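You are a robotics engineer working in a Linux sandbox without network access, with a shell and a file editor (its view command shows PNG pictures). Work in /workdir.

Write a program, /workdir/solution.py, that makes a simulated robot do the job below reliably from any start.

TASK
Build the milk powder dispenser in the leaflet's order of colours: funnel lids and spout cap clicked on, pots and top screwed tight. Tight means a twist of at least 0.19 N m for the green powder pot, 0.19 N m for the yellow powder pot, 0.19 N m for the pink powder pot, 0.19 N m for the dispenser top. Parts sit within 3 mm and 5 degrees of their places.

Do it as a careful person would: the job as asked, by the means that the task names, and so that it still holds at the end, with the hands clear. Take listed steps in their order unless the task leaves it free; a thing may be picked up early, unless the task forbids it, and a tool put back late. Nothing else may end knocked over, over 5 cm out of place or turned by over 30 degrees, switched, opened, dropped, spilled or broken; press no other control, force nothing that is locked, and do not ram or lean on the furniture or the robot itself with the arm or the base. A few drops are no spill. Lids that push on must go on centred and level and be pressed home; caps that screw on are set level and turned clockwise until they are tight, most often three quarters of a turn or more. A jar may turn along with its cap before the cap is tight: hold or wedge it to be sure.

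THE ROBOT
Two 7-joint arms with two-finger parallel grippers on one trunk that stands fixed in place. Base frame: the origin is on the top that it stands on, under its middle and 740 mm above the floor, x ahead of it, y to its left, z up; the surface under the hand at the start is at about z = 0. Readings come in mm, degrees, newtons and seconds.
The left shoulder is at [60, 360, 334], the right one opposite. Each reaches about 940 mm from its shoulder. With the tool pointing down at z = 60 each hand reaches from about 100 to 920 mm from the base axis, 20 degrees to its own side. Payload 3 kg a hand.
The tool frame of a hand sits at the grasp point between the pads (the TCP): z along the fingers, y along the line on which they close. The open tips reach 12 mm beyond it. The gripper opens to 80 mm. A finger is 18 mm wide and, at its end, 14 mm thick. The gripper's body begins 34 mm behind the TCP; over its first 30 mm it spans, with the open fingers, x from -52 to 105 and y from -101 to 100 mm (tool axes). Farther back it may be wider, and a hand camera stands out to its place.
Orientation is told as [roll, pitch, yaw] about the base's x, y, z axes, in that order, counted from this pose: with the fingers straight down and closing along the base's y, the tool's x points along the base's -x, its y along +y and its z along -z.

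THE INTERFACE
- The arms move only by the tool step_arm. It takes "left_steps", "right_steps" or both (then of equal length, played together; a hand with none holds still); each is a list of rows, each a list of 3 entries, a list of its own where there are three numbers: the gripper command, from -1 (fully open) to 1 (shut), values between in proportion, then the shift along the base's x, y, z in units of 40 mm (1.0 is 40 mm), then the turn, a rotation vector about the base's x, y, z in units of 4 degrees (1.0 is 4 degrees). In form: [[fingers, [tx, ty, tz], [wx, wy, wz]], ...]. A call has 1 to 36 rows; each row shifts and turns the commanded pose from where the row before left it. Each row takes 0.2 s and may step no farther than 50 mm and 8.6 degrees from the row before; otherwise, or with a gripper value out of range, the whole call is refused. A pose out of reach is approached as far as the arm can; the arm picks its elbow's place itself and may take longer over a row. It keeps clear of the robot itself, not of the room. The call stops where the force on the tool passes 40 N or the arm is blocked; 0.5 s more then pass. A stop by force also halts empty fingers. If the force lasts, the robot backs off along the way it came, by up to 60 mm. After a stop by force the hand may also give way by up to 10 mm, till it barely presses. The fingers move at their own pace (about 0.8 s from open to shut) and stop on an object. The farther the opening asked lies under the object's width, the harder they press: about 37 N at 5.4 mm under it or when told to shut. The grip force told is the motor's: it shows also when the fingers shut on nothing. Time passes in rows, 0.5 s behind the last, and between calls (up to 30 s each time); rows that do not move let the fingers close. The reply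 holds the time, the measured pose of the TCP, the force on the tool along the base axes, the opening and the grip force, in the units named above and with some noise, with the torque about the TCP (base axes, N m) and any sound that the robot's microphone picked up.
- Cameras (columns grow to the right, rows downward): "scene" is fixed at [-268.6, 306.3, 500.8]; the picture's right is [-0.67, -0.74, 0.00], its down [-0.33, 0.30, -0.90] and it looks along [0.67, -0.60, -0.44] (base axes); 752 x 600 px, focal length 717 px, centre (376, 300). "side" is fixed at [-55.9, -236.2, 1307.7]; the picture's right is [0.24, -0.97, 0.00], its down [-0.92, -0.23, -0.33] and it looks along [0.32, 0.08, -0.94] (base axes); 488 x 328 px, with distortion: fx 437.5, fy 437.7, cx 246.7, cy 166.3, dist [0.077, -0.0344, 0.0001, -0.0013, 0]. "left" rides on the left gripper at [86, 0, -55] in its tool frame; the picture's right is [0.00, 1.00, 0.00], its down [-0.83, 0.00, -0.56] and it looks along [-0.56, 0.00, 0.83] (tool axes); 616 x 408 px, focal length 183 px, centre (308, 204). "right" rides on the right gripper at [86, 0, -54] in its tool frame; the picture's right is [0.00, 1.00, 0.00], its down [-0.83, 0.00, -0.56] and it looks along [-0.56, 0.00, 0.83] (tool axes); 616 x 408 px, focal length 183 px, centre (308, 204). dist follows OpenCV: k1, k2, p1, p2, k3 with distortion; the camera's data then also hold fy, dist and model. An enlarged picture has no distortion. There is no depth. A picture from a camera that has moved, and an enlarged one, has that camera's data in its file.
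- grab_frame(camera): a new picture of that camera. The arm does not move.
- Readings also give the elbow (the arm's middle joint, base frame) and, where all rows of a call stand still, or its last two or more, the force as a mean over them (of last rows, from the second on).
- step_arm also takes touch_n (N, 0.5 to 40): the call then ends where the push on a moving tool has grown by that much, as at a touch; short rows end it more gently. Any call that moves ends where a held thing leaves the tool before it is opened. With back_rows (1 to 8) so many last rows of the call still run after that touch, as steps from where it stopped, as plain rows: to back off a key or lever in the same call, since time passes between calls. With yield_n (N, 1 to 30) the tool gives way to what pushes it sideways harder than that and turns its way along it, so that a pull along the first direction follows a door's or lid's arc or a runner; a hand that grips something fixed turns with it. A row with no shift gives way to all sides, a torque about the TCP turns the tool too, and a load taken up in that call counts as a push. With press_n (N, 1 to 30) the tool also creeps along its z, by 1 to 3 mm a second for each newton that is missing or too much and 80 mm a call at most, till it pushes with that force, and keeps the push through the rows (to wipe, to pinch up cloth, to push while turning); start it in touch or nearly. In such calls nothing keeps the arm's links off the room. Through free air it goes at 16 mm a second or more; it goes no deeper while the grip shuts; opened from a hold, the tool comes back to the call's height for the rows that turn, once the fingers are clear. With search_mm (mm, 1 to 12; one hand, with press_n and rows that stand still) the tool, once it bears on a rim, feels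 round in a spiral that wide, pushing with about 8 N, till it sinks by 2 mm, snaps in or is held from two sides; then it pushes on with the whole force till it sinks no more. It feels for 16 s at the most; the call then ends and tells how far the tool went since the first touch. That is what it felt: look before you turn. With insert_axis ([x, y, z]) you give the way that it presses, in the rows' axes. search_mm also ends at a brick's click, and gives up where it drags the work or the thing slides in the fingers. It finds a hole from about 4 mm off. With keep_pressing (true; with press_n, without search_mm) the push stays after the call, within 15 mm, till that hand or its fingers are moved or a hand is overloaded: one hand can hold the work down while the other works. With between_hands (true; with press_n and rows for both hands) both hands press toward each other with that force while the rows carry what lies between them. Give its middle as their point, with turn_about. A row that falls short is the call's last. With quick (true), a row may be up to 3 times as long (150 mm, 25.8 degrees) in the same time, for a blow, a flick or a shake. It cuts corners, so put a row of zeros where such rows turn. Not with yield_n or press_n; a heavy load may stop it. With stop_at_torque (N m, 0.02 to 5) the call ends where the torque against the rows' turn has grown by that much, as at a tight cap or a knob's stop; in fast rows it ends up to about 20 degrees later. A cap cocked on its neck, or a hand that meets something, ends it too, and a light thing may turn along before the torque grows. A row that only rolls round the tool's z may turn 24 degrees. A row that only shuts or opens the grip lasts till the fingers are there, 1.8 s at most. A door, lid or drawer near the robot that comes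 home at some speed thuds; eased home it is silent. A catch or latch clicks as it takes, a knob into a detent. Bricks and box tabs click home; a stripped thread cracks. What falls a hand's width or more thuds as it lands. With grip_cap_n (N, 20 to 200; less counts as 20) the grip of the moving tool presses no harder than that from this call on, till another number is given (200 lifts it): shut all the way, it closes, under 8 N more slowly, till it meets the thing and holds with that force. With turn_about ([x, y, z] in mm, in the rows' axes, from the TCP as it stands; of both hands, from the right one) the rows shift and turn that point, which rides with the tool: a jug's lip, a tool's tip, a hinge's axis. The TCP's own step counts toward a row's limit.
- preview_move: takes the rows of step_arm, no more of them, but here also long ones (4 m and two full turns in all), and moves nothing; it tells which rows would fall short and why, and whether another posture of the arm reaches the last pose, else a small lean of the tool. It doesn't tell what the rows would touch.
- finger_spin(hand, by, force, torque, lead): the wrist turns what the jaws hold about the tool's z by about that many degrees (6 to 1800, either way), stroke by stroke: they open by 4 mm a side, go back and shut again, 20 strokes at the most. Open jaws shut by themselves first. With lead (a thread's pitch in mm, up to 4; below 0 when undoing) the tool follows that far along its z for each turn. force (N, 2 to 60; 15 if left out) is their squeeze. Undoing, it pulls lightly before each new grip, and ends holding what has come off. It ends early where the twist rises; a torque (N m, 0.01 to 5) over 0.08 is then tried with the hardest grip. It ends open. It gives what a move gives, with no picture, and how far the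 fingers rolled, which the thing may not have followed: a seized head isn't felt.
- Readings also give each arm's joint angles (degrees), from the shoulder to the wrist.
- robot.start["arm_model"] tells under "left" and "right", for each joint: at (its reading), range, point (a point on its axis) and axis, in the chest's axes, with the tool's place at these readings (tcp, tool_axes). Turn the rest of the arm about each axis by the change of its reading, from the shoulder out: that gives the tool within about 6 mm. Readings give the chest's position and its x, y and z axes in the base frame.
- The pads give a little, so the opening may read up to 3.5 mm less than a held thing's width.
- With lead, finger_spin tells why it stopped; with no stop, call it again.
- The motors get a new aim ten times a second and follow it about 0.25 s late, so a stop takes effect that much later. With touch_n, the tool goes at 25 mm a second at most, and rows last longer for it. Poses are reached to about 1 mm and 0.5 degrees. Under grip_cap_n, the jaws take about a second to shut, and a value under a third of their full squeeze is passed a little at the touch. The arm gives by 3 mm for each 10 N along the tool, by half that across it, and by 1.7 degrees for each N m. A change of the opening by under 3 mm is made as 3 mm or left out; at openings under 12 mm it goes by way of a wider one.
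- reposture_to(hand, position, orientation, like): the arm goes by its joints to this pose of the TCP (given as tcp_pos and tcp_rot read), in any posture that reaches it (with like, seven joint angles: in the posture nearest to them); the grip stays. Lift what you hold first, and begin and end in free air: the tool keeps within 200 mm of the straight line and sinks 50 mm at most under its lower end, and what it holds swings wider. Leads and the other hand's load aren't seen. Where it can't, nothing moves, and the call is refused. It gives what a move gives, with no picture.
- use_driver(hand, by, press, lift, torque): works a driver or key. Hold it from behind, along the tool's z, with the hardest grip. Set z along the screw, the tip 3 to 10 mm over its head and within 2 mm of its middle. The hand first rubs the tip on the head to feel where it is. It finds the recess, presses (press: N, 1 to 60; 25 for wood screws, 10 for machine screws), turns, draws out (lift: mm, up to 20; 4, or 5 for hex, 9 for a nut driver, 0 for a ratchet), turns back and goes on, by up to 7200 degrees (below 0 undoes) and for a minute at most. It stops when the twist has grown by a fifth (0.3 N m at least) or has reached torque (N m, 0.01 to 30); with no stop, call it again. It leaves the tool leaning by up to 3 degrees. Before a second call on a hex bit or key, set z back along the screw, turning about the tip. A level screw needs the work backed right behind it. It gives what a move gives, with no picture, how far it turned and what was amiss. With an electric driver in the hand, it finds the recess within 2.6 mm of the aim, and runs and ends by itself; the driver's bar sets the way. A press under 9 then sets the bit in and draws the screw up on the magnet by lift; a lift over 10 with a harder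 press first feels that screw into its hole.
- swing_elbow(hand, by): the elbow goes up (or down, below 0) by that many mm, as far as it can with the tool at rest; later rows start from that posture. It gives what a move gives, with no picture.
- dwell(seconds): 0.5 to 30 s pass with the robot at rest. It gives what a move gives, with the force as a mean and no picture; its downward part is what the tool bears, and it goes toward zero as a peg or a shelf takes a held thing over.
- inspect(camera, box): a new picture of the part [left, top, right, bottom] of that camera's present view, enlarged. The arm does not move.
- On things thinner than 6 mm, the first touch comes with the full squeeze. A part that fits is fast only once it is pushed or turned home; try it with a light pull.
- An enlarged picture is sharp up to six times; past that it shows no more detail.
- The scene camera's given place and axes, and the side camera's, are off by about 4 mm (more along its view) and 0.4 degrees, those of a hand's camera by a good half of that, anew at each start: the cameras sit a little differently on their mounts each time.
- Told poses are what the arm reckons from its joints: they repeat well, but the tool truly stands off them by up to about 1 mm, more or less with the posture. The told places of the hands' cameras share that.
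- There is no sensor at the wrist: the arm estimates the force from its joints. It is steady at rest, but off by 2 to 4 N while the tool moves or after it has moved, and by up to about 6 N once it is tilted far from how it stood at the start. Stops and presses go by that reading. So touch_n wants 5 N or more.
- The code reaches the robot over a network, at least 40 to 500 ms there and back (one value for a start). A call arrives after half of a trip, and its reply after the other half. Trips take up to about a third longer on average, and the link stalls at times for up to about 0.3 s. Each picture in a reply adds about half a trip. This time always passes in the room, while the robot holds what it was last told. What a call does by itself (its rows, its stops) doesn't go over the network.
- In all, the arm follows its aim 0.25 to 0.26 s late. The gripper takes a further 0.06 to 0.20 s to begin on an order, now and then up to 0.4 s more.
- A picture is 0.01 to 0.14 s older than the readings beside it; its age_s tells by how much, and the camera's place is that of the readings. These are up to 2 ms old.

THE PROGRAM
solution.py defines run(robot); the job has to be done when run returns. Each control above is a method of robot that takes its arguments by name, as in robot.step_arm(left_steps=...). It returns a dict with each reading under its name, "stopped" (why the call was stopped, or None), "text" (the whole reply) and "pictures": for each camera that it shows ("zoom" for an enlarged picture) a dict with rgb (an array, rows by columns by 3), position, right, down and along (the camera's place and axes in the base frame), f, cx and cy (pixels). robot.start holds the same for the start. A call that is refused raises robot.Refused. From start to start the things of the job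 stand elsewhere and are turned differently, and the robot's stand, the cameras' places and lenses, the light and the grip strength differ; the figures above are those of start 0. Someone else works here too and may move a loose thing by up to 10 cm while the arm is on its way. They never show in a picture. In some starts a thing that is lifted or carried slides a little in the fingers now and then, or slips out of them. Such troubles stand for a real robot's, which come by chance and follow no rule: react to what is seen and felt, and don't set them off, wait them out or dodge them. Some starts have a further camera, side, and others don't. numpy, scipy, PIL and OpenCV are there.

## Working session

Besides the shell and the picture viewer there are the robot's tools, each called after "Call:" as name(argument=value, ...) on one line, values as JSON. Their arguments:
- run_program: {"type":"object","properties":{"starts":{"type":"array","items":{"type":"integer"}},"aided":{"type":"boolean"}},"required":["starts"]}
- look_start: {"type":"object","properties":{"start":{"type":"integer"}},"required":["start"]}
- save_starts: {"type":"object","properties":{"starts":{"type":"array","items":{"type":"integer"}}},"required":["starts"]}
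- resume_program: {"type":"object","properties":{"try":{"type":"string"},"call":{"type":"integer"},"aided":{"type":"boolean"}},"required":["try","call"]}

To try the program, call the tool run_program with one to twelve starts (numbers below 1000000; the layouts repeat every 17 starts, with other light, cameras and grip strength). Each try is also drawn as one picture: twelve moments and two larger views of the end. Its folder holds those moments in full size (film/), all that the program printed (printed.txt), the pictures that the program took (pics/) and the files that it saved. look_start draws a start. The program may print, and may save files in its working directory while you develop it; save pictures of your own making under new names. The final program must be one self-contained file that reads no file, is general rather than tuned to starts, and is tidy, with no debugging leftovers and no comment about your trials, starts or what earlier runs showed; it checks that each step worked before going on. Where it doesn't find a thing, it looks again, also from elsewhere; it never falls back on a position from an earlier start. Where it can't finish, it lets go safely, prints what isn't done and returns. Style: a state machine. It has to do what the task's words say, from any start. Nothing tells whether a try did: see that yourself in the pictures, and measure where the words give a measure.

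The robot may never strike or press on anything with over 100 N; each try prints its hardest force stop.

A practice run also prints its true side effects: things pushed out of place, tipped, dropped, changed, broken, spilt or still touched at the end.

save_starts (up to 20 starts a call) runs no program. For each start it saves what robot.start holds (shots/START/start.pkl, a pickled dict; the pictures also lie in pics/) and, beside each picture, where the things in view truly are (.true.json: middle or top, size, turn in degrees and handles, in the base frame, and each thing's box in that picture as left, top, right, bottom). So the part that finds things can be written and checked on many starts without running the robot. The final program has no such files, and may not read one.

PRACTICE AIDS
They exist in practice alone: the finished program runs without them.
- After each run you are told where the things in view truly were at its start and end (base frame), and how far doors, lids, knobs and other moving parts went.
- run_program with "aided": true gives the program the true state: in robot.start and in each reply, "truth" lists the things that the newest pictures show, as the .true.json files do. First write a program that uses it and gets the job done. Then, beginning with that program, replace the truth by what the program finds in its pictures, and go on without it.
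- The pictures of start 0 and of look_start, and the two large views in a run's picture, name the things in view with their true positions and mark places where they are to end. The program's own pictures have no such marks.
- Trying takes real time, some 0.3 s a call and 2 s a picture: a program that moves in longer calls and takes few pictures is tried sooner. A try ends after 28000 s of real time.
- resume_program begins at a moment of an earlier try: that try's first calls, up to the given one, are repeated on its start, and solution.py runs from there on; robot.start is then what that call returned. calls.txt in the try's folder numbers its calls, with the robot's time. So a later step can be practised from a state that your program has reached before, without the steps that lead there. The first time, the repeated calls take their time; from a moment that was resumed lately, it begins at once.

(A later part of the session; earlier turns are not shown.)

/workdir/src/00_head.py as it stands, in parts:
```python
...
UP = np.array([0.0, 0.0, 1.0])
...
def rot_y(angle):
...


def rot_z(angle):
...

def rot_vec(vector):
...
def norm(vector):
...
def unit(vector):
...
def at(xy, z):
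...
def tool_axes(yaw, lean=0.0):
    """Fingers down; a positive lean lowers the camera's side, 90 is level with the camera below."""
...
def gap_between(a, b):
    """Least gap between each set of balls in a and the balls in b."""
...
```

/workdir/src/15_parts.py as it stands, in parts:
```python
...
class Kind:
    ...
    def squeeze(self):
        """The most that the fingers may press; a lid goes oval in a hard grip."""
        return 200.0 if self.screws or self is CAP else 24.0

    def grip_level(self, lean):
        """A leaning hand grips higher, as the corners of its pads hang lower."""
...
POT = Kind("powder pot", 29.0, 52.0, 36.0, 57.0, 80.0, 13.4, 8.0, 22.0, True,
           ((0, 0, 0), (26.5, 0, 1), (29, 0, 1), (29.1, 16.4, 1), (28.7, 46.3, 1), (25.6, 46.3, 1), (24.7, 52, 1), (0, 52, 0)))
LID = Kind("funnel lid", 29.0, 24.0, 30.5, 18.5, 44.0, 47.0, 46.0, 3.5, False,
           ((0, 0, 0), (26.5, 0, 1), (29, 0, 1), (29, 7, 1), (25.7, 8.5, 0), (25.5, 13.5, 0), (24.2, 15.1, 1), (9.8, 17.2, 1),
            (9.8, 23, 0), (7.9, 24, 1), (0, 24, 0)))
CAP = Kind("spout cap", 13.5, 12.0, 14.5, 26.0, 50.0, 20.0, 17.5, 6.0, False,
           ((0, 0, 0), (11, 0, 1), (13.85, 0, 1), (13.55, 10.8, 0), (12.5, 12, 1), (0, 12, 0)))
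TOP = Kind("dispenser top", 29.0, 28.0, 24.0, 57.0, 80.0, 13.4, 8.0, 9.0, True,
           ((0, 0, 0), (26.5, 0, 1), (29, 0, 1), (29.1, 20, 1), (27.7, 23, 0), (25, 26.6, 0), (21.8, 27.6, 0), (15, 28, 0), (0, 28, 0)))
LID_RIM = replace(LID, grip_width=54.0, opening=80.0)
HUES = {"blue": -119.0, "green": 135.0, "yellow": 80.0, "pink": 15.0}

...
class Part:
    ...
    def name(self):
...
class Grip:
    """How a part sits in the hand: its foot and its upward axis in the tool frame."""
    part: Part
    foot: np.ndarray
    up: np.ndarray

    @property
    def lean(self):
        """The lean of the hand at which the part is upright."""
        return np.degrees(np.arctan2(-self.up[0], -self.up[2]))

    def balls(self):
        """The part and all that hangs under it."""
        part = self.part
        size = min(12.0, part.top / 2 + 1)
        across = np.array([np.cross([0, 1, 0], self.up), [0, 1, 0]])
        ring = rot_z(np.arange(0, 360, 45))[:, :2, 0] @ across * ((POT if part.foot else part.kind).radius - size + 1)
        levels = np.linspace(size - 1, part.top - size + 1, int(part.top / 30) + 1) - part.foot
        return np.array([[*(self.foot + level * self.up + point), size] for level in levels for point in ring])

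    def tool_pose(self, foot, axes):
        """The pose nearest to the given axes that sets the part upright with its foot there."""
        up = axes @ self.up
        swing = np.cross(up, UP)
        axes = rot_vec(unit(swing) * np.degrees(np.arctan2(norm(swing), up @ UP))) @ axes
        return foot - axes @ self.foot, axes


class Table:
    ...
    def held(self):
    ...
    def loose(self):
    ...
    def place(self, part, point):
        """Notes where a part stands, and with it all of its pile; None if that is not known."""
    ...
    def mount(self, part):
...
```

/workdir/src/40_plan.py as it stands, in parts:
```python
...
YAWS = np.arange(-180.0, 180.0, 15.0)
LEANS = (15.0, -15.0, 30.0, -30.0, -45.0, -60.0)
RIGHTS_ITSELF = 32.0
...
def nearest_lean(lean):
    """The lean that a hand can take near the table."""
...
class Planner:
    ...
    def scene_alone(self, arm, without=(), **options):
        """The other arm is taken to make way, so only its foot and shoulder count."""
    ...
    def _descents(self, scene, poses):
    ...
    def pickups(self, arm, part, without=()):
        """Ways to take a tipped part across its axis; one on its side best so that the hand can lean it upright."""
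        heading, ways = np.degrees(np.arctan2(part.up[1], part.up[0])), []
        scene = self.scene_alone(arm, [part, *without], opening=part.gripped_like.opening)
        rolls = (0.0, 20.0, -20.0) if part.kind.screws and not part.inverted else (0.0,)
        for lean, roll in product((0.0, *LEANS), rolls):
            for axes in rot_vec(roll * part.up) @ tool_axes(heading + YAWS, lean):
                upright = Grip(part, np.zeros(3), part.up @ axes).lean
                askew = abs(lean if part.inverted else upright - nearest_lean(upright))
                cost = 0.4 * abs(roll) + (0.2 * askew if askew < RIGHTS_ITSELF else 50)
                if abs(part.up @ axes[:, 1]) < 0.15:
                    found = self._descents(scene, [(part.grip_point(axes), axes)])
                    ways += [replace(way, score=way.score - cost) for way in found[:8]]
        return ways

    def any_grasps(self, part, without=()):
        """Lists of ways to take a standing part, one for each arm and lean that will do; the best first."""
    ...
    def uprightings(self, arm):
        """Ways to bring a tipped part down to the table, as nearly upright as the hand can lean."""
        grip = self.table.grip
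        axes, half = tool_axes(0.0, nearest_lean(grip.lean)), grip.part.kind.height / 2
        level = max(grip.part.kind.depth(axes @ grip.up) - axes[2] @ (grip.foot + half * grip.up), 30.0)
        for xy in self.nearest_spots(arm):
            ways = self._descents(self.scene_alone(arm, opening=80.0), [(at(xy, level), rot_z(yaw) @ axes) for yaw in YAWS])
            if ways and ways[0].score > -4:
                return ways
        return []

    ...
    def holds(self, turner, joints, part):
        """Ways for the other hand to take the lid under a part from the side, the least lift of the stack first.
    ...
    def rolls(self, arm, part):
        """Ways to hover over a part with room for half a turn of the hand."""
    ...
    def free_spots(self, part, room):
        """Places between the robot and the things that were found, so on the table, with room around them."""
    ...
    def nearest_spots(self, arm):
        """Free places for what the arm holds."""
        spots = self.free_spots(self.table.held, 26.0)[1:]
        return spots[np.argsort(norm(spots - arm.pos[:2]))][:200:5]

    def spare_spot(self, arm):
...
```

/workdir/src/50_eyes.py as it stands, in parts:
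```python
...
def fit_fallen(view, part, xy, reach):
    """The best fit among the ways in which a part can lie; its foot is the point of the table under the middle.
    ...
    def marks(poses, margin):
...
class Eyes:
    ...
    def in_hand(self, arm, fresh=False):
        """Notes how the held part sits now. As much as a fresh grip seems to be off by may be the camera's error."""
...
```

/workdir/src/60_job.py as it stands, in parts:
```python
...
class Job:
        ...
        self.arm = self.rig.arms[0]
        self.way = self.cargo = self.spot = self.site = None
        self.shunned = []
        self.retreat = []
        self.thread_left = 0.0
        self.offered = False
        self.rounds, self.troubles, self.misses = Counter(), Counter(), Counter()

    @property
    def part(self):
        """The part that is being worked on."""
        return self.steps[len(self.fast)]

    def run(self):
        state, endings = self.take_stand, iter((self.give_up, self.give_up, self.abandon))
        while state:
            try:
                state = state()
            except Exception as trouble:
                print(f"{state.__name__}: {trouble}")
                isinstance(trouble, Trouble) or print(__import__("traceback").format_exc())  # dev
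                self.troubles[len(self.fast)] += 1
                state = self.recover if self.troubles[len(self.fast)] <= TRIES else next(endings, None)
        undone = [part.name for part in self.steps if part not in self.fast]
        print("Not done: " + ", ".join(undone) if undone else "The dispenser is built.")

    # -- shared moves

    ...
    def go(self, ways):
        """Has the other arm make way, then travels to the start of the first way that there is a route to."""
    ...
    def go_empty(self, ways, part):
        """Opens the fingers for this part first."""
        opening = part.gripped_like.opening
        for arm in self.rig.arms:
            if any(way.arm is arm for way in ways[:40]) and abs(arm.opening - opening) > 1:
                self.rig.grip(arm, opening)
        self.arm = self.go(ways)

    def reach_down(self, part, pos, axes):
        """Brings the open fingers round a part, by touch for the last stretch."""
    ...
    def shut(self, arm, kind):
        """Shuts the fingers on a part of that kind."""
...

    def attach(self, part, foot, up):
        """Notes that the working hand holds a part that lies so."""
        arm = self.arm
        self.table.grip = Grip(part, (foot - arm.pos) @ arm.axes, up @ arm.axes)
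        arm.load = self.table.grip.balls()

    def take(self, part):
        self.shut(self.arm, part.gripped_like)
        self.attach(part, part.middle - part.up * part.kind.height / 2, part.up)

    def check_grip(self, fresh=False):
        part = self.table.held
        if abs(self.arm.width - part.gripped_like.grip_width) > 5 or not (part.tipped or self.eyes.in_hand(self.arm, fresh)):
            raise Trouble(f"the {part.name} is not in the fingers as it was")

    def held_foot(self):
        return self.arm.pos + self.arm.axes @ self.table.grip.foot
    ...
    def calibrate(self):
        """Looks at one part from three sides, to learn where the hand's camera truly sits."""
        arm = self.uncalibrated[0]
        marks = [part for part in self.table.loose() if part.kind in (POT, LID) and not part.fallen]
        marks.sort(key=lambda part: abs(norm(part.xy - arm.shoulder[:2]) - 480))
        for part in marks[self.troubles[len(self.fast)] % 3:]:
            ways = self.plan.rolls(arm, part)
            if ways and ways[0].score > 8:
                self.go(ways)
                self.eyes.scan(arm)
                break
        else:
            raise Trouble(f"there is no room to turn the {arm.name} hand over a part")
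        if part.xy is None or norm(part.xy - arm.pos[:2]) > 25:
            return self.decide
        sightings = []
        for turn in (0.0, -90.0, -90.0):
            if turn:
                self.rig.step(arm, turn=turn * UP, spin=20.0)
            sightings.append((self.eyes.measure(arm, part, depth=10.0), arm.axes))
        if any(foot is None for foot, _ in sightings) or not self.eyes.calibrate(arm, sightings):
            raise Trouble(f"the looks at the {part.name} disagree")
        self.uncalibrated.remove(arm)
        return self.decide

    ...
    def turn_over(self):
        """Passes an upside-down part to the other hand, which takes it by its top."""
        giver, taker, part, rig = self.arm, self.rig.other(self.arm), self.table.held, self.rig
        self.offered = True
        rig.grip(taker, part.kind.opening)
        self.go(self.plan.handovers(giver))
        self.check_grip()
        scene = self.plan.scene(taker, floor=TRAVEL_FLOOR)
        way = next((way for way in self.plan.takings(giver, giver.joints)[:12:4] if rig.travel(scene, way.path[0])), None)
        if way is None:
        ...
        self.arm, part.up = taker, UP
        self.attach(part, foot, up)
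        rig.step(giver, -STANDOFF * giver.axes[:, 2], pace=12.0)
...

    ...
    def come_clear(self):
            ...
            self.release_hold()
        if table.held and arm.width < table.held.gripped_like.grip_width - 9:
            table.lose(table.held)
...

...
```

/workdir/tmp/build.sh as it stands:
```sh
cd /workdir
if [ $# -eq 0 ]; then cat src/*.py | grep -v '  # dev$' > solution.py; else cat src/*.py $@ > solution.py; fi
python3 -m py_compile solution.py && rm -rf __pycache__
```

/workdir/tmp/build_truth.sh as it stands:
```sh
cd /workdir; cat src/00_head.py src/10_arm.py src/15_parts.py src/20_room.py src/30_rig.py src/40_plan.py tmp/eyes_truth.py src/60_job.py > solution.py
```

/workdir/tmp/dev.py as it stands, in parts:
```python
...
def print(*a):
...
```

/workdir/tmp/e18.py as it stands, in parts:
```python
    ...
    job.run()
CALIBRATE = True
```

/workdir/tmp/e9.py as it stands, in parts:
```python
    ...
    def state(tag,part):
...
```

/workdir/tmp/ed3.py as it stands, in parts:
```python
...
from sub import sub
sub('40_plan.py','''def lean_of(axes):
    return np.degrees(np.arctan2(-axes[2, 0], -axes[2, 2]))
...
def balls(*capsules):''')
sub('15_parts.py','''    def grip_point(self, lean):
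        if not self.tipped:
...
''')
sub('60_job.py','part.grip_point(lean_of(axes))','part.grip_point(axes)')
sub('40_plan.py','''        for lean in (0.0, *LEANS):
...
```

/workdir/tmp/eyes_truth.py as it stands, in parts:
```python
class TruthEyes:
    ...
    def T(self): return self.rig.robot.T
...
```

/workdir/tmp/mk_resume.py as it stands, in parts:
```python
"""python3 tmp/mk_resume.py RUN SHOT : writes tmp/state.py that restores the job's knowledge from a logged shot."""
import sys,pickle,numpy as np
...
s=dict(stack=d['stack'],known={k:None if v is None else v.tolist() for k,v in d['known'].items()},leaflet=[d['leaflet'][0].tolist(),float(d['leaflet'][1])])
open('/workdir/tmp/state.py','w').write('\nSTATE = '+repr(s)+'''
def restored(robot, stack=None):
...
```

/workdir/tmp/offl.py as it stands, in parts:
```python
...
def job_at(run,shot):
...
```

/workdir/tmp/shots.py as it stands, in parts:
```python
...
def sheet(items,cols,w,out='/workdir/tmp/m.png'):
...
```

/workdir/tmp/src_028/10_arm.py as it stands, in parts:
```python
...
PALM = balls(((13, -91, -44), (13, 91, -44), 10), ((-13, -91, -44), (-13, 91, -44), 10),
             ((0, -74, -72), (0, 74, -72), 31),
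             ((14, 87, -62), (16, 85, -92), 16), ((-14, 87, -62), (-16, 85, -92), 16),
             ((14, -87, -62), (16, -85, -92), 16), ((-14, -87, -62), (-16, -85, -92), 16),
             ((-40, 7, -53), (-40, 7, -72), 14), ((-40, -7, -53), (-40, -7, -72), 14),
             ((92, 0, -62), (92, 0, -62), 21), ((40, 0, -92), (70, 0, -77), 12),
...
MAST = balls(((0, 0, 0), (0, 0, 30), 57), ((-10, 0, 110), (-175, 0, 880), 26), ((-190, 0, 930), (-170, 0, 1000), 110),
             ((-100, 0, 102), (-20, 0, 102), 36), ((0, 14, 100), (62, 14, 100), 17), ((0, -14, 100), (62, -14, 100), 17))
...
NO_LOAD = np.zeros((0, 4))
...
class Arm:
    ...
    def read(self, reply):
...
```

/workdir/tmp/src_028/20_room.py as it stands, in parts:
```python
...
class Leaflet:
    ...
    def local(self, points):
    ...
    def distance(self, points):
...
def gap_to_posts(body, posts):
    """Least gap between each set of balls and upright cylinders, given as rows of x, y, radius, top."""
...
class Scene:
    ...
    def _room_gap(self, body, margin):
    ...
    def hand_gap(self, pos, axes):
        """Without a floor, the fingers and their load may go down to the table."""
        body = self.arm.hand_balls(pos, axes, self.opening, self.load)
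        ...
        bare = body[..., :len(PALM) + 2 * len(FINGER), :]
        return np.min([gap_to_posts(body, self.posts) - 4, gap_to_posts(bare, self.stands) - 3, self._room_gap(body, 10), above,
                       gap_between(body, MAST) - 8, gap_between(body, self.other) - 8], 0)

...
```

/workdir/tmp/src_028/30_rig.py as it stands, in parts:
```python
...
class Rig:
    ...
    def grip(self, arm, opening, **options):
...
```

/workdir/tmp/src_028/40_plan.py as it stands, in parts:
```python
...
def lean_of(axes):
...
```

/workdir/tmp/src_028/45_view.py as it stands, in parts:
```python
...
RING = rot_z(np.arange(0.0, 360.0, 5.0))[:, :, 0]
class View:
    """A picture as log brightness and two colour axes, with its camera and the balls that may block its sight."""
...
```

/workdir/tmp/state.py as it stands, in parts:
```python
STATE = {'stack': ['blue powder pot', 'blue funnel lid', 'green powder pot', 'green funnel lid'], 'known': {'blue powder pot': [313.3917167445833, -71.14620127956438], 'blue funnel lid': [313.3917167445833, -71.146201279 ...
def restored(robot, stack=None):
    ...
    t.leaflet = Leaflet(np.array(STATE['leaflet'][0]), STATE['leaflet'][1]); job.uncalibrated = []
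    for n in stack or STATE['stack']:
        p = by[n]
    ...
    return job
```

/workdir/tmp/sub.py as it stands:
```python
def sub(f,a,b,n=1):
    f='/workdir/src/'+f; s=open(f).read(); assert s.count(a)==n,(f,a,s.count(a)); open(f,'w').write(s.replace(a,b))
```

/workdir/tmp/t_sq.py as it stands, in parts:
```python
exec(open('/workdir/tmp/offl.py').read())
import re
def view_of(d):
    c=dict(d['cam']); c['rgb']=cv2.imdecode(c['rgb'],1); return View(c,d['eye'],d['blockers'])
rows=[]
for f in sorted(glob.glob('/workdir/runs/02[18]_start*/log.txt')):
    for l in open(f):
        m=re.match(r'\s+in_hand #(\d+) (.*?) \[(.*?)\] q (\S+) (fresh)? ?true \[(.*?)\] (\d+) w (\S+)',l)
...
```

```bash
cd /workdir; python3 - <<'EOF'
import sys; sys.path.insert(0,'/workdir/tmp')
from sub import sub
sub('60_job.py','''        marks = [part for part in self.table.loose() if part.kind in (POT, LID) and not part.fallen]
        marks.sort(key=lambda part: abs(norm(part.xy - arm.shoulder[:2]) - 480))
        for part in marks[self.troubles[len(self.fast)] % 3:]:
            ways = self.plan.rolls(arm, part)
            if ways and ways[0].score > 8:
''','''        marks = [part for part in self.table.parts if part.kind in (POT, LID) and not part.fallen]
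        marks.sort(key=lambda part: abs(norm(part.xy - arm.shoulder[:2]) - 480))
        for needed, part in product((8, -np.inf), np.roll(marks, -(self.troubles[len(self.fast)] % 3))):
            ways = self.plan.rolls(arm, part)
            if ways and ways[0].score > needed:
''')
s=open('tmp/mk_resume.py').read()
s=s.replace("open('/workdir/tmp/state.py'","""import re
s['mounts']={}
for l in open(f'/workdir/runs/{run}/log.txt'):
    m=re.match(r'\\s+calibrate (\\w+) \\[(.*?)\\]',l)
    if m: s['mounts'][m[1]]=[float(x) for x in m[2].split()[2:]]
open('/workdir/tmp/state.py'""").replace("    for n in stack or","    for a in job.rig.arms: job.eyes.mount[a] = job.eyes.mount[a] + STATE['mounts'].get(a.name, 0)\n    for n in stack or")
open('tmp/mk_resume.py','w').write(s)
EOF
python3 tmp/mk_resume.py 028_start57 71; grep -o "'mounts.*" tmp/state.py | head -1; sed -i 's/^CALIBRATE = True/CALIBRATE = False/' tmp/e18.py; sh tmp/build.sh tmp/dev.py tmp/state.py tmp/e18.py
```

```text
call 248 ['blue powder pot', 'blue funnel lid', 'green powder pot', 'green funnel lid'] None
'mounts': {'right': [1.21, 3.62, 0.66], 'left': [-0.61, 0.52, 2.33]}}
```

Call:
resume_program(try="028_start57", call=247, aided=true)

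```text
start 57: the program ran to its end; ended at 1065 s after 297 calls; force stops 0; side effects: none; picture: runs/030_start57/film.png
truly, at the start (base frame, mm): blue powder pot middle [346.0, -264.0, 26.0], turned 62.0 degrees; blue funnel lid middle [188.0, -156.0, 12.0], turned 41.0 degrees; green powder pot middle [437.0, -442.0, 26.0], turned -85.0 degrees; green funnel lid middle [292.0, -352.0, 12.0], turned -123.0 degrees; yellow powder pot middle [192.0, 84.0, 26.0], turned -165.0 degrees; yellow funnel lid middle [62.0, 180.0, 12.0], turned 125.0 degrees; pink powder pot middle [519.0, -294.0, 26.0], turned -1.0 degrees; pink funnel lid middle [645.0, -478.0, 12.0], turned -131.0 degrees; spout cap middle [264.0, -170.0, 6.0], turned 132.0 degrees; dispenser top middle [407.0, -172.0, 14.0], turned 86.0 degrees; dispenser leaflet middle [527.0, 7.0, 133.0], turned -44.0 degrees
truly, at the end (base frame, mm): blue powder pot middle [239.0, -58.0, 26.0], turned -175.0 degrees; blue funnel lid middle [239.0, -58.0, 58.0], turned 171.0 degrees; green powder pot middle [239.0, -58.0, 80.0], turned -46.0 degrees; green funnel lid middle [239.0, -58.0, 112.0], turned -34.0 degrees; yellow powder pot middle [239.0, -58.0, 134.0], turned -51.0 degrees; yellow funnel lid middle [239.0, -58.0, 166.0], turned 50.0 degrees; pink powder pot middle [509.0, -146.0, 29.0], turned -164.0 degrees; pink funnel lid middle [645.0, -478.0, 12.0], turned -131.0 degrees; spout cap middle [264.0, -170.0, 6.0], turned 132.0 degrees; dispenser top middle [391.0, -157.0, 14.0], turned 85.0 degrees
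tighten: the other hand cannot reach the lid
tighten: the other hand cannot reach the lid
tighten: the other hand cannot reach the lid
regrip: both hands cannot work on the stack where it stands
carry: the right hand was stopped: stopped in row 7 (right hand): the held thing left the tool; the commanded pose is now the measured one
make_room: no hand can take the pink powder pot where it is
make_room: no hand can take the pink powder pot where it is
make_room: no hand can take the pink powder pot where it is
make_room: no hand can take the pink powder pot where it is
make_room: no hand can take the pink powder pot where it is
make_room: no hand can take the pink powder pot where it is
make_room: no hand can take the pink powder pot where it is
make_room: no hand can take the pink powder pot where it is
make_room: no hand can take the pink powder pot where it is
make_room: no hand can take the pink powder pot where it is
Not done: pink powder pot, pink funnel lid, spout cap, dispenser top
```

```bash
cd /workdir; cut -c1-170 runs/030_start57/log.txt | grep -v "twist " | head -120
```

```text
[2] search None right score 24 lean -0 [ 400. -330.  480.] spot None
    cand #2 yellow powder pot [365.  -5.] 0.48 -0.08 0.00
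    cand #2 yellow funnel lid [365.  -5.] 0.18 0.21 1.00
  scan #1 right yelpot [-1.  1.]
[7] go_empty green funnel lid right score 20 lean -0 [313. -71. 190.] spot [ 400. -260.]
  scan #3 right spocap [-0.  1.]
  measure #4 green funnel lid right err [-0.55  1.38] z -0.0 q 0.65 tilt 0
  in_hand #5 green funnel lid [ 0.46 -0.13  0.04  0.37] q 0.60 fresh true [-0.2  -1.47  0.  ] 0 w 19.0
[16] put_down green funnel lid right score 19 lean -0 [ 400. -260.  190.] spot [ 400. -260.]
  in_hand #6 green funnel lid [ 0.02  0.03 -0.12 -0.09] q 0.65  true [-0.57 -1.23 -0.1 ] 0 w 19.0
[24] go_empty yellow powder pot right score 4 lean 30 [294. -18.  96.] spot [ 400. -260.]
  scan #7 right
  lies yellow powder pot [-0.83  0.56  0.  ] 0.56 [-1.34  1.1 ] 90
[35] stand_up yellow powder pot right score -3 lean -60 [228.  10.  90.] spot [ 400. -260.]
   TRUTH MOVED yellow powder pot [285.0, -89.0, 33.0] [286.0, -89.0, 26.0] 0
[41] search yellow powder pot right score 18 lean -0 [ 400. -329.  480.] spot [ 400. -260.]
    cand #10 yellow powder pot [285. -87.] 0.66 0.02 1.00
    cand #10 yellow funnel lid [285. -87.] 0.40 0.15 1.00
  scan #9 right yelpot [-1.  1.]
[47] go_empty green funnel lid left score 20 lean -0 [ 401. -260.  190.] spot [ 360. -320.]
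  scan #11 left pinpot [1. 0.] spocap [ 1. -1.] distop [ 1. -0.]
  measure #12 green funnel lid left err [1.53 0.2 ] z 0.1 q 0.63 tilt 0
  in_hand #13 green funnel lid [ 0.44  1.18 -0.29  0.21] q 0.52 fresh true [ 0.18 -0.53  0.  ] 0 w 18.4
[59] put_down green funnel lid left score 20 lean -0 [ 360. -320.  191.] spot [ 360. -320.]
  in_hand #14 green funnel lid [ 0.03  0.08 -0.17 -0.01] q 0.51  true [ 0.11 -0.31 -0.5 ] 0 w 18.4
[70] go_empty yellow powder pot right score 14 lean -0 [285. -88.  96.] spot None
    cand #16 pink funnel lid [ 618. -448.] 0.70 -0.72 1.00
    cand #17 dispenser top [ 516. -126.] 0.03 0.02 1.00
  scan #15 right pinlid [-3.  4.] spocap [0. 0.]
  lies yellow powder pot [0. 0. 1.] 0.67 [-0.42  0.7 ] 0
  measure #19 yellow powder pot right err [-0.41  0.68] z -0.0 q 0.66 tilt 0
  in_hand #20 yellow powder pot [ 0.46 -0.15  0.05  0.32] q 0.65 fresh true [ 0.23 -0.76 -0.  ] 0 w 57.4
[110] carry yellow powder pot right score -20 lean -0 [ 332. -276.  187.] spot None
  in_hand #21 yellow powder pot [ 0.25 -0.34 -0.03  0.19] q 0.62  true [-0.29  0.2  -0.1 ] 0 w 57.4
  measure #22 green funnel lid right err [0.1  0.52] z 0.6 q 0.59 tilt 0
  landed yellow powder pot 13.6
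  stroke yellow powder pot 2.2 []
  stroke yellow powder pot 2.5 []
  stroke yellow powder pot 1.4 []
tighten: the other hand cannot reach the lid
[135] go_empty yellow powder pot right score -1 lean -0 [ 335. -273.  188.] spot None
  measure #23 yellow powder pot right err [0.33 1.06] z -0.0 q 0.68 tilt 0
  stroke yellow powder pot 0.6 []
tighten: the other hand cannot reach the lid
[147] go_empty yellow powder pot right score 0 lean -0 [ 335. -273.  187.] spot None
  measure #24 yellow powder pot right err [0.77 0.38] z -0.1 q 0.68 tilt 0
  stroke yellow powder pot 0.5 []
tighten: the other hand cannot reach the lid
regrip: both hands cannot work on the stack where it stands
[161] go_empty yellow powder pot left score 18 lean -0 [ 362. -317.  204.] spot [240. -60.]
    cand #26 dispenser top [ 408. -300.] 0.10 0.01 1.00
    cand #27 dispenser top [ 327. -258.] 0.06 -0.01 1.00
  scan #25 left
  measure #28 yellow powder pot left err [ 0.2  -1.63] z -0.1 q 0.65 tilt 0
  in_hand #29 yellow powder pot [-0.01  1.25 -0.31  0.39] q 0.58 fresh true [-0.98  0.12  1.  ] 1 w 57.0
[172] put_down yellow powder pot left score 15 lean -0 [240. -60. 204.] spot [240. -60.]
  in_hand #30 yellow powder pot [ 0.13 -0.   -0.04 -0.12] q 0.57  true [-0.66 -0.35 -0.2 ] 0 w 57.0
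[182] go_empty yellow powder pot right score 15 lean -0 [213. -15. 188.] spot [240. -60.]
  measure #31 yellow powder pot right err [-0.3   1.13] z 0.4 q 0.68 tilt 0
  stroke yellow powder pot 0.5 []
  hold 45.0 25.0 -1.14 [  44.41   62.37    9.27   64.42   27.92  137.23 -150.08]
  in_hand #32 yellow powder pot [ 0.46 -0.02  0.17  0.58] q 0.63 fresh true [ 0.73 -0.94  0.01] 0 w 57.1
  in_hand #33 yellow powder pot [-0.24 -0.06  0.1  -0.17] q 0.64  true [ 0.   -1.   -0.49] 0 w 57.1
  twisted yellow powder pot 57.0 [ 0.7  1.1 -1.1] [-1.5 -0.3  0.7] [] true z 8.0 rel 342.0 base [238.0, -58.0, 51.0] 0
  measure #34 yellow powder pot right err [-0.37  0.51] z 0.7 q 0.66 tilt 0
[219] go_empty yellow funnel lid right score 14 lean -0 [ 60. 182.  90.] spot None
  scan #35 right yellid [-1.  0.]
  measure #36 yellow funnel lid right err [-0.73  0.86] z 0.4 q 0.70 tilt 0
  in_hand #37 yellow funnel lid [-0.29 -0.04 -0.06  0.44] q 0.68 fresh true [-1.16 -0.48  0.  ] 0 w 19.0
[235] carry yellow funnel lid right score 11 lean -0 [284. -31. 224.] spot None
  in_hand #38 yellow funnel lid [ 0.19  0.04 -0.23 -0.18] q 0.72  true [-1.82 -0.54 -0.2 ] 0 w 19.0
  measure #39 yellow powder pot right err [-0.34  0.91] z -0.3 q 0.68 tilt 0
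  landed yellow funnel lid 47.3
   call 244 step_arm ['heard: snap, pop']
   call 245 step_arm ['heard: snap']
  pressed yellow funnel lid 45.69892186385539 ['heard: snap, pop', 'heard: snap'] true z 46.0 rel 101.0 base [239.0, -58.0, 26.0] 0
  measure #40 yellow funnel lid right err [-0.15  1.03] z 0.2 q 0.71 tilt 0
[252] go_empty pink powder pot right score 20 lean -0 [ 521. -294.   96.] spot None
    cand #42 dispenser top [ 458. -243.] 0.03 0.04 1.00
    cand #42 spout cap [ 458. -243.] 0.02 0.03 1.00
  scan #41 right pinpot [1. 1.]
  measure #43 pink powder pot right err [1.2  0.59] z -0.2 q 0.62 tilt 0
  in_hand #44 pink powder pot [-0.3   0.05 -0.42  0.53] q 0.60 fresh true [-0.94 -0.88  0.  ] 0 w 57.0
   call 262 step_arm ['heard: thud', 'stopped in row 7 (right hand): the held thing left the tool; the commanded pose is now the measured one']
carry: the right hand was stopped: stopped in row 7 (right hand): the held thing left the tool; the commanded pose is now the measured one
   TRUTH MOVED pink powder pot [476.0, -154.0, 29.0] [509.0, -146.0, 29.0] 90
[265] search pink powder pot right score 21 lean -0 [ 400. -330.  480.] spot None
    cand #46 yellow funnel lid [261. -89.] 0.35 0.07 1.00
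    cand #47 pink powder pot [ 508. -148.] 0.60 0.06 0.00
  scan #45 right pinpot [-1.  1.]
make_room: no hand can take the pink powder pot where it is
[268] search pink powder pot right score 24 lean -0 [ 400. -330.  480.] spot None
    cand #49 yellow funnel lid [261. -89.] 0.35 0.06 1.00
    cand #50 pink powder pot [ 508. -148.] 0.60 0.06 0.00
  scan #48 right pinpot [-1.  1.]
make_room: no hand can take the pink powder pot where it is
[271] search pink powder pot right score 24 lean -0 [ 400. -330.  480.] spot None
    cand #52 yellow funnel lid [261. -89.] 0.35 0.10 1.00
    cand #53 pink powder pot [ 508. -148.] 0.60 0.06 0.00
  scan #51 right pinpot [-1.  1.]
make_room: no hand can take the pink powder pot where it is
[274] search pink powder pot right score 24 lean -0 [ 400. -330.  480.] spot None
    cand #55 yellow funnel lid [261. -89.] 0.35 0.08 1.00
    cand #56 pink powder pot [ 508. -148.] 0.60 0.06 0.00
  scan #54 right pinpot [-1.  1.]
make_room: no hand can take the pink powder pot where it is
[277] search pink powder pot right score 24 lean -0 [ 400. -330.  480.] spot None
    cand #58 yellow funnel lid [261. -89.] 0.35 0.08 1.00
    cand #59 pink powder pot [ 508. -148.] 0.60 0.06 0.00
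  scan #57 right pinpot [-1.  1.]
make_room: no hand can take the pink powder pot where it is
[280] search pink powder pot right score 24 lean -0 [ 400. -330.  480.] spot None
    cand #61 yellow funnel lid [261. -87.] 0.35 0.08 1.00
    cand #62 pink powder pot [ 508. -148.] 0.60 0.07 0.00
  scan #60 right pinpot [-1.  1.]
make_room: no hand can take the pink powder pot where it is
[283] search pink powder pot right score 24 lean -0 [ 400. -330.  480.] spot None
    cand #64 yellow funnel lid [261. -89.] 0.35 0.06 1.00
    cand #65 pink powder pot [ 508. -148.] 0.60 0.06 0.00
  scan #63 right pinpot [-1.  1.]
```

View /workdir/runs/030_start57/film.png

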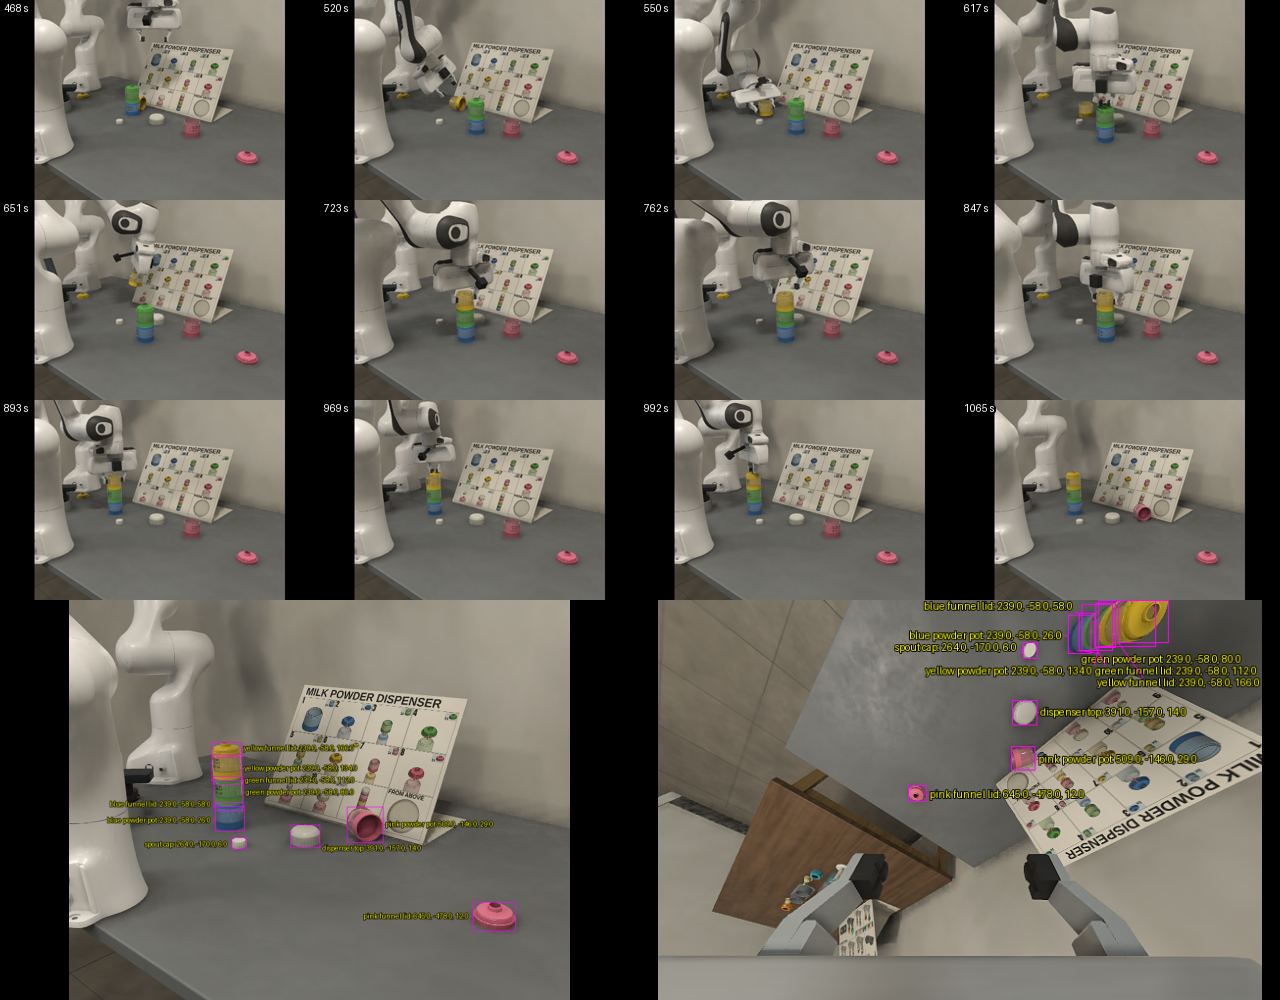

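```bash
cd /workdir; python3 - <<'EOF'
import re,glob
for f in sorted(glob.glob('runs/0[23][0189]_start*/log.txt')):
    L=open(f).read().split('\n')
    for i,l in enumerate(L):
        if ('left the tool' in l or 'not in the fingers' in l) and not l.startswith(' '):
            g=[x for x in L[:i] if 'fresh' in x][-1]; name=re.match(r'\s+in_hand #\d+ (.*?) \[',g)[1]
            m=[x for x in L[i-3:i+12] if 'TRUTH MOVED '+name in x]
            print(f[5:16],name.ljust(18),l.split(':')[0],re.findall(r'row \d+',l),'thud' if 'thud' in L[i-1] else '',m[-1].split(name)[1] if m else '-')
EOF
cat > tmp/t_57.py <<'EOF'
exec(open('/workdir/tmp/offl.py').read())
from shots import sheet
j,d=job_at('030_start57',50); t=j.table; p=t.part(POT,'pink'); T=d['truth'][p.name]; print(T)
c=dict(d['cam']); c['rgb']=cv2.imdecode(c['rgb'],1); v=View(c,d['eye'],d['blockers']); f=fit_fallen(v,p,np.array([508.,-148]),22.); print(f, np.degrees(np.arctan2(f.up[1],f.up[0]))-t.leaflet.yaw)
print(t.leaflet, t.leaflet.distance(np.array(T['centre'])), t.leaflet.local(np.array(T['centre'])), d['truth']['dispenser leaflet'])
sheet([(c['rgb'],'')],1,616)
EOF
OPENBLAS_NUM_THREADS=1 python3 tmp/t_57.py
```

```text
021_start44 yellow powder pot  grasp ['row 5']  -
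021_start44 pink funnel lid    carry []  -
021_start47 blue powder pot    put_down []  -
021_start50 blue funnel lid    carry []  -
021_start51 yellow funnel lid  carry []  -
021_start57 blue powder pot    put_down []  -
021_start57 green powder pot   carry []  -
028_start50 green powder pot   carry ['row 7']  -
028_start57 green funnel lid   carry ['row 3']  -
028_start57 yellow powder pot  carry ['row 5']   [340.0, -10.0, 30.0] [336.0, -17.0, 29.0] 90
028_start61 green funnel lid   carry ['row 3']  -
028_start61 yellow powder pot  carry ['row 4']   [201.0, 109.0, 29.0] [203.0, 107.0, 26.0] 0
028_start61 pink powder pot    grasp ['row 5']  -
028_start64 blue funnel lid    carry ['row 6']   [297.0, -302.0, 21.0] [294.0, -289.0, 12.0] 180
028_start64 yellow powder pot  carry [] thud  [214.0, -27.0, 37.0] [220.0, -20.0, 26.0] 0
028_start64 pink funnel lid    carry ['row 7'] thud  [496.0, -370.0, 20.0] [493.0, -370.0, 12.0] 0
028_start64 dispenser top      put_down ['row 13']  -
030_start57 pink powder pot    carry ['row 7'] thud  [476.0, -154.0, 29.0] [509.0, -146.0, 29.0] 90
{'name': 'pink powder pot', 'centre': [509.0, -146.0, 29.0], 'size': [58.0, 58.0, 52.0], 'yaw': -164.0, 'tilt': 90, 'foot_top_z': [-8.0, 66.0]}
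Fit(foot=array([ 507.9, -145.4,    0. ]), up=array([-0.3,  1. ,  0. ]), quality=np.float64(0.6036310334057138)) 149.42067124807502
Leaflet(middle=array([524.8,   1.2]), yaw=-43.65) 36.253151873323645 [  90.2 -117.4   29. ] {'name': 'dispenser leaflet', 'centre': [527.0, 7.0, 133.0], 'size': [420.0, 193.0, 265.0], 'yaw': -44.0, 'tilt': 0, 'foot_top_z': [0.0, 265.0]}
```

View /workdir/tmp/m.png

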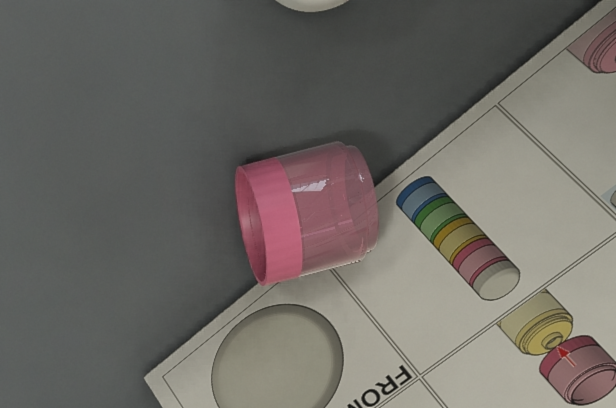

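```bash
cd /workdir; cat > tmp/ed4.py <<'EOF'
import sys; sys.path.insert(0,'/workdir/tmp')
from sub import sub
sub('15_parts.py','''    @property
    def gripped_like(self):
        """A tipped lid is taken by its rim, not by its spout."""
        return LID_RIM if self.tipped and self.kind is LID else self.kind

    def grip_point(self, axes):
        """Where a tool in these axes takes it."""
        if not self.tipped:
            return at(self.xy, self.foot + self.kind.grip_level(lean_of(axes)))
        band = self.middle + (self.kind.band - self.kind.height / 2) * self.up
        return at(band, 16.5) if self.kind is CAP else band + 8 * unit(UP - axes[2, 1] * axes[:, 1])
''','''    def by_ends(self, axes):
        """Whether fingers in these axes close along its axis."""
        return abs(self.up @ axes[:, 1]) > 0.7

    def gripped_like(self, axes):
        """A tipped lid is taken by its rim, not by its spout."""
        if self.by_ends(axes):
            return replace(self.kind, grip_width=self.kind.height, opening=self.kind.height + 22)
        return replace(LID, grip_width=54.0, opening=80.0) if self.tipped and self.kind is LID else self.kind

    def grip_point(self, axes):
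        """Where a tool in these axes takes it."""
        if not self.tipped:
            return at(self.xy, self.foot + self.kind.grip_level(lean_of(axes)))
        if self.by_ends(axes):
            return self.middle + 0.65 * self.kind.radius * UP
        band = self.middle + (self.kind.band - self.kind.height / 2) * self.up
        return at(band, 16.5) if self.kind is CAP else band + 8 * unit(UP - axes[2, 1] * axes[:, 1])
''')
sub('15_parts.py','''LID_RIM = replace(LID, grip_width=54.0, opening=80.0)
''','')
sub('15_parts.py','''        return 200.0 if self.screws or self is CAP else 24.0''','''        return 24.0 if self.name == LID.name else 200.0''')
sub('15_parts.py','''    """How a part sits in the hand: its foot and its upward axis in the tool frame."""
    part: Part
    foot: np.ndarray
    up: np.ndarray
''','''    """How a part sits in the hand: its foot and its upward axis in the tool frame, and what it is gripped like."""
    part: Part
    foot: np.ndarray
    up: np.ndarray
    like: Kind = None
''')
sub('15_parts.py','''        across = np.array([np.cross([0, 1, 0], self.up), [0, 1, 0]])
''','''        side = np.eye(3)[int(abs(self.up[1]) < 0.7)]
        across = np.array([np.cross(side, self.up), side])
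''')
sub('15_parts.py','''        return np.degrees(np.arctan2(-self.up[0], -self.up[2]))
''','''        return np.degrees(np.arctan2(-self.up[0], -self.up[2])) if abs(self.up[1]) < 0.7 else 0.0
''')
sub('40_plan.py','''        """Ways to take a tipped part across its axis; one on its side best so that the hand can lean it upright."""
        heading, ways = np.degrees(np.arctan2(part.up[1], part.up[0])), []
        scene = self.scene_alone(arm, [part, *without], opening=part.gripped_like.opening)
        rolls = (0.0, 20.0, -20.0) if part.kind.screws and not part.inverted else (0.0,)
        for lean, roll in product((0.0, *LEANS), rolls):
            for axes in rot_vec(roll * part.up) @ tool_axes(heading + YAWS, lean):
                upright = Grip(part, np.zeros(3), part.up @ axes).lean
                askew = abs(lean if part.inverted else upright - nearest_lean(upright))
                cost = 0.4 * abs(roll) + (0.2 * askew if askew < RIGHTS_ITSELF else 50)
                if abs(part.up @ axes[:, 1]) < 0.15:
                    found = self._descents(scene, [(part.grip_point(axes), axes)])
                    ways += [replace(way, score=way.score - cost) for way in found[:8]]
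        return ways
''','''        """Ways to take a tipped part, best across its axis and so that the hand can lean it upright.

        Any other way only serves to bring it into the open."""
        heading, ways = np.degrees(np.arctan2(part.up[1], part.up[0])), []
        scene = self.scene_alone(arm, [part, *without])
        rolls = (0.0, 20.0, -20.0) if part.kind.screws and not part.inverted else (0.0,)
        for lean, roll in product((0.0, *LEANS), rolls):
            for axes in rot_vec(roll * part.up) @ tool_axes(heading + YAWS, lean):
                upright, along = Grip(part, np.zeros(3), part.up @ axes).lean, abs(part.up @ axes[:, 1])
                askew = abs(lean if part.inverted else upright - nearest_lean(upright))
                cost = 0.2 * askew if askew < RIGHTS_ITSELF and not part.by_ends(axes) else 50
                cost += 0.4 * abs(roll) + 60 * along * np.sqrt(max(1 - along ** 2, 0))
                if along < 0.3 or (along > 0.95 and not roll):
                    found = self._descents(replace(scene, opening=part.gripped_like(axes).opening), [(part.grip_point(axes), axes)])
                    ways += [replace(way, score=way.score - cost) for way in found[:8]]
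        return ways
''')
sub('40_plan.py','''        """Free places for what the arm holds."""
        spots = self.free_spots(self.table.held, 26.0)[1:]
        return spots[np.argsort(norm(spots - arm.pos[:2]))][:200:5]
''','''        """Free places for what the arm holds, the roomy ones first."""
        for room in (42.0, 26.0):
            spots = self.free_spots(self.table.held, room)[1:]
            yield from spots[np.argsort(norm(spots - arm.pos[:2]))][:200:5]
''')
sub('60_job.py','''        """Opens the fingers for this part first."""
        opening = part.gripped_like.opening
        for arm in self.rig.arms:
            if any(way.arm is arm for way in ways[:40]) and abs(arm.opening - opening) > 1:
                self.rig.grip(arm, opening)
        self.arm = self.go(ways)
''','''        """Opens the fingers for this part first."""
        opening = part.gripped_like(ways[0].axes).opening
        ways = [way for way in ways if part.by_ends(way.axes) == part.by_ends(ways[0].axes)]
        for arm in self.rig.arms:
            if any(way.arm is arm for way in ways[:40]) and abs(arm.opening - opening) > 1:
                self.rig.grip(arm, opening)
        self.arm = self.go(ways)
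''')
sub('60_job.py','''    def attach(self, part, foot, up):
        """Notes that the working hand holds a part that lies so."""
        arm = self.arm
        self.table.grip = Grip(part, (foot - arm.pos) @ arm.axes, up @ arm.axes)
        arm.load = self.table.grip.balls()

    def take(self, part):
        self.shut(self.arm, part.gripped_like)
        self.attach(part, part.middle - part.up * part.kind.height / 2, part.up)

    def check_grip(self, fresh=False):
        part = self.table.held
        if abs(self.arm.width - part.gripped_like.grip_width) > 5 or not (part.tipped or self.eyes.in_hand(self.arm, fresh)):
''','''    def attach(self, part, foot, up, like):
        """Notes that the working hand holds a part that lies so."""
        arm = self.arm
        self.table.grip = Grip(part, (foot - arm.pos) @ arm.axes, up @ arm.axes, like)
        arm.load = self.table.grip.balls()

    def take(self, part):
        """Grips a part; the fingers square up one that lies askew between them."""
        axes, up = self.arm.axes, part.up
        if part.tipped:
            up = unit(axes @ (up @ axes * ([0, 1, 0] if part.by_ends(axes) else [1, 0, 1])))
        self.shut(self.arm, part.gripped_like(axes))
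        self.attach(part, part.middle - up * part.kind.height / 2, up, part.gripped_like(axes))

    def check_grip(self, fresh=False):
        part = self.table.held
        if abs(self.arm.width - self.table.grip.like.grip_width) > 5 or not (part.tipped or self.eyes.in_hand(self.arm, fresh)):
''')
sub('60_job.py','''        part = self.table.held
        self.table.place(part, self.held_foot())
        self.arm.load, self.table.grip = NO_LOAD, None
        self.rig.grip(self.arm, part.gripped_like.opening)
''','''        grip = self.table.grip
        self.table.place(grip.part, self.held_foot())
        self.arm.load, self.table.grip = NO_LOAD, None
        self.rig.grip(self.arm, grip.like.opening)
''')
sub('60_job.py','self.attach(part, foot, up)','self.attach(part, foot, up, part.kind)')
sub('60_job.py','arm.width < table.held.gripped_like.grip_width - 9','arm.width < table.grip.like.grip_width - 9')
EOF
python3 tmp/ed4.py; grep -n "gripped_like\|LID_RIM" src/*.py tmp/dev.py | cut -c1-140
cat > tmp/t_card.py <<'EOF'
exec(open('/workdir/tmp/offl.py').read())
j,d=job_at('030_start57',50); t=j.table; L=t.leaflet
def rest(p,u,up):
    p.up=up; p.fallen=True
    for n in np.arange(-170,-90,.5):
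        p.xy=(rot_z(L.yaw)@[u,n,0])[:2]+L.middle
        a=unit(np.cross(up,[.3,.2,.1])); b=np.cross(up,a); pts=np.array([p.middle+(h-p.kind.height/2)*up+r*(c*a+s*b) for r,h,_ in p.kind.profile for c,s,_ in RING[::2]])
        if L.distance(pts).min()<0.5: break
for kind,col in ((POT,'pink'),(TOP,'white'),(CAP,'white'),(LID,'pink')):
    p=t.part(kind,col); keep=p.xy
    ups=[rot_z(L.yaw+h)[:,0] for h in range(0,360,15 if kind is POT else 30)] if kind is not LID else [rot_z(L.yaw+h)@rot_y(160)[:,2] for h in range(0,360,30)]
    out=[]
    for up in ups+[-UP,UP]:
        rest(p,90,up)
        if p.tipped:
            w=sorted((w for a in j.rig.arms for w in j.plan.pickups(a,p,t.parts)),key=lambda w:-w.score)
            out.append('%d%s'%(w[0].score,'e'*int(p.by_ends(w[0].axes))) if w else 'X')
        else: out.append('U%d'%len(j.plan.any_grasps(p,t.parts)))
    print(p.name,*out); p.xy=keep; p.up=UP
EOF
time OPENBLAS_NUM_THREADS=1 python3 tmp/t_card.py
```

```text
src/15_parts.py:82:    def gripped_like(self, axes):
src/40_plan.py:118:                    found = self._descents(replace(scene, opening=part.gripped_like(axes).opening), [(part.grip_point(axe
src/60_job.py:73:        opening = part.gripped_like(ways[0].axes).opening
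src/60_job.py:105:        self.shut(self.arm, part.gripped_like(axes))
src/60_job.py:106:        self.attach(part, part.middle - up * part.kind.height / 2, up, part.gripped_like(axes))
pink powder pot -34e -37e -28 -54 -45 -37 -31 -37 -47 -55 -27 -37e -34e -36e -43e -11 -1 5 11 5 -2 -10 -43e -36e 13 U2
dispenser top -34e -47e -54 -41 -56 -47e -34e -43e -17 3 -20 -43e 7 U2
spout cap X X X X X X X X X X X X X U0
pink funnel lid X -13 -7 1 -7 -13 X -11 -2 6 -2 -11 3 U2
real	1m49.619s
user	1m43.571s
sys	0m5.940s
```

```bash
cd /workdir; python3 - <<'EOF'
import sys; sys.path.insert(0,'/workdir/tmp')
from sub import sub
sub('20_room.py','''        return np.min([gap_to_posts(body, self.posts) - 4, gap_to_posts(bare, self.stands) - 3, self._room_gap(body, 10), above,
                       gap_between(body, MAST) - 8, gap_between(body, self.other) - 8], 0)''',
'''        room = self._room_gap(body, 10 if self.floor else np.where(np.arange(body.shape[-2]) < len(PALM), 10, 1))
        return np.min([gap_to_posts(body, self.posts) - 4, gap_to_posts(bare, self.stands) - 3, room, above,
                       gap_between(body, MAST) - 8, gap_between(body, self.other) - 8], 0)''')
sub('20_room.py','''"""Without a floor, the fingers and their load may go down to the table."""''','''"""Without a floor, the fingers and their load may go down to the table and close to the card."""''')
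EOF
sed -i "s/for kind,col in .*/for kind,col in ((CAP,'white'),(LID,'pink')):/" tmp/t_card.py; time OPENBLAS_NUM_THREADS=1 python3 tmp/t_card.py; python3 tmp/mk_resume.py 030_start57 45; grep -n "calibrate" runs/030_start57/log.txt; sed -n 262,270p runs/030_start57/calls.txt | cut -c1-100; wc -l runs/030_start57/calls.txt; head -3 runs/030_start57/calls.txt
```

```text
spout cap -45e -64e X X X -65e -45e -63e X X X -64e 2 U8
pink funnel lid X -6 0 9 0 -5 X -3 3 13 3 -3 11 U12
call 266 ['blue powder pot', 'blue funnel lid', 'green powder pot', 'green funnel lid', 'yellow powder pot', 'yellow funnel lid'] None
262 493.2 s inspect
263 495.6 s step_arm
264 498.9 s step_arm
265 500.3 s reposture_to
266 500.8 s inspect
267 503.1 s step_arm
268 507.2 s step_arm
269 508.7 s step_arm
270 510.6 s step_arm
539 runs/030_start57/calls.txt
1 2.0 s step_arm
2 4.3 s step_arm
3 6.5 s step_arm
real	0m33.801s
user	0m32.233s
sys	0m1.556s
```

```bash
cd /workdir; sed -n 500,512p runs/030_start57/calls.txt | cut -c1-100; sed -i "s/'mounts': {}/'mounts': {'right': [1.21, 3.62, 0.66], 'left': [-0.61, 0.52, 2.33]}/" tmp/state.py; sh tmp/build.sh tmp/dev.py tmp/state.py tmp/e18.py
```

```text
500 1006.0 s step_arm
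501 1008.6 s step_arm
502 1009.8 s step_arm
503 1011.8 s step_arm
504 1012.4 s inspect
505 1014.8 s step_arm
506 1017.6 s step_arm
507 1019.5 s step_arm
508 1021.4 s reposture_to
509 1023.2 s reposture_to
510 1023.7 s grab_frame
511 1024.5 s inspect
512 1025.4 s inspect
```

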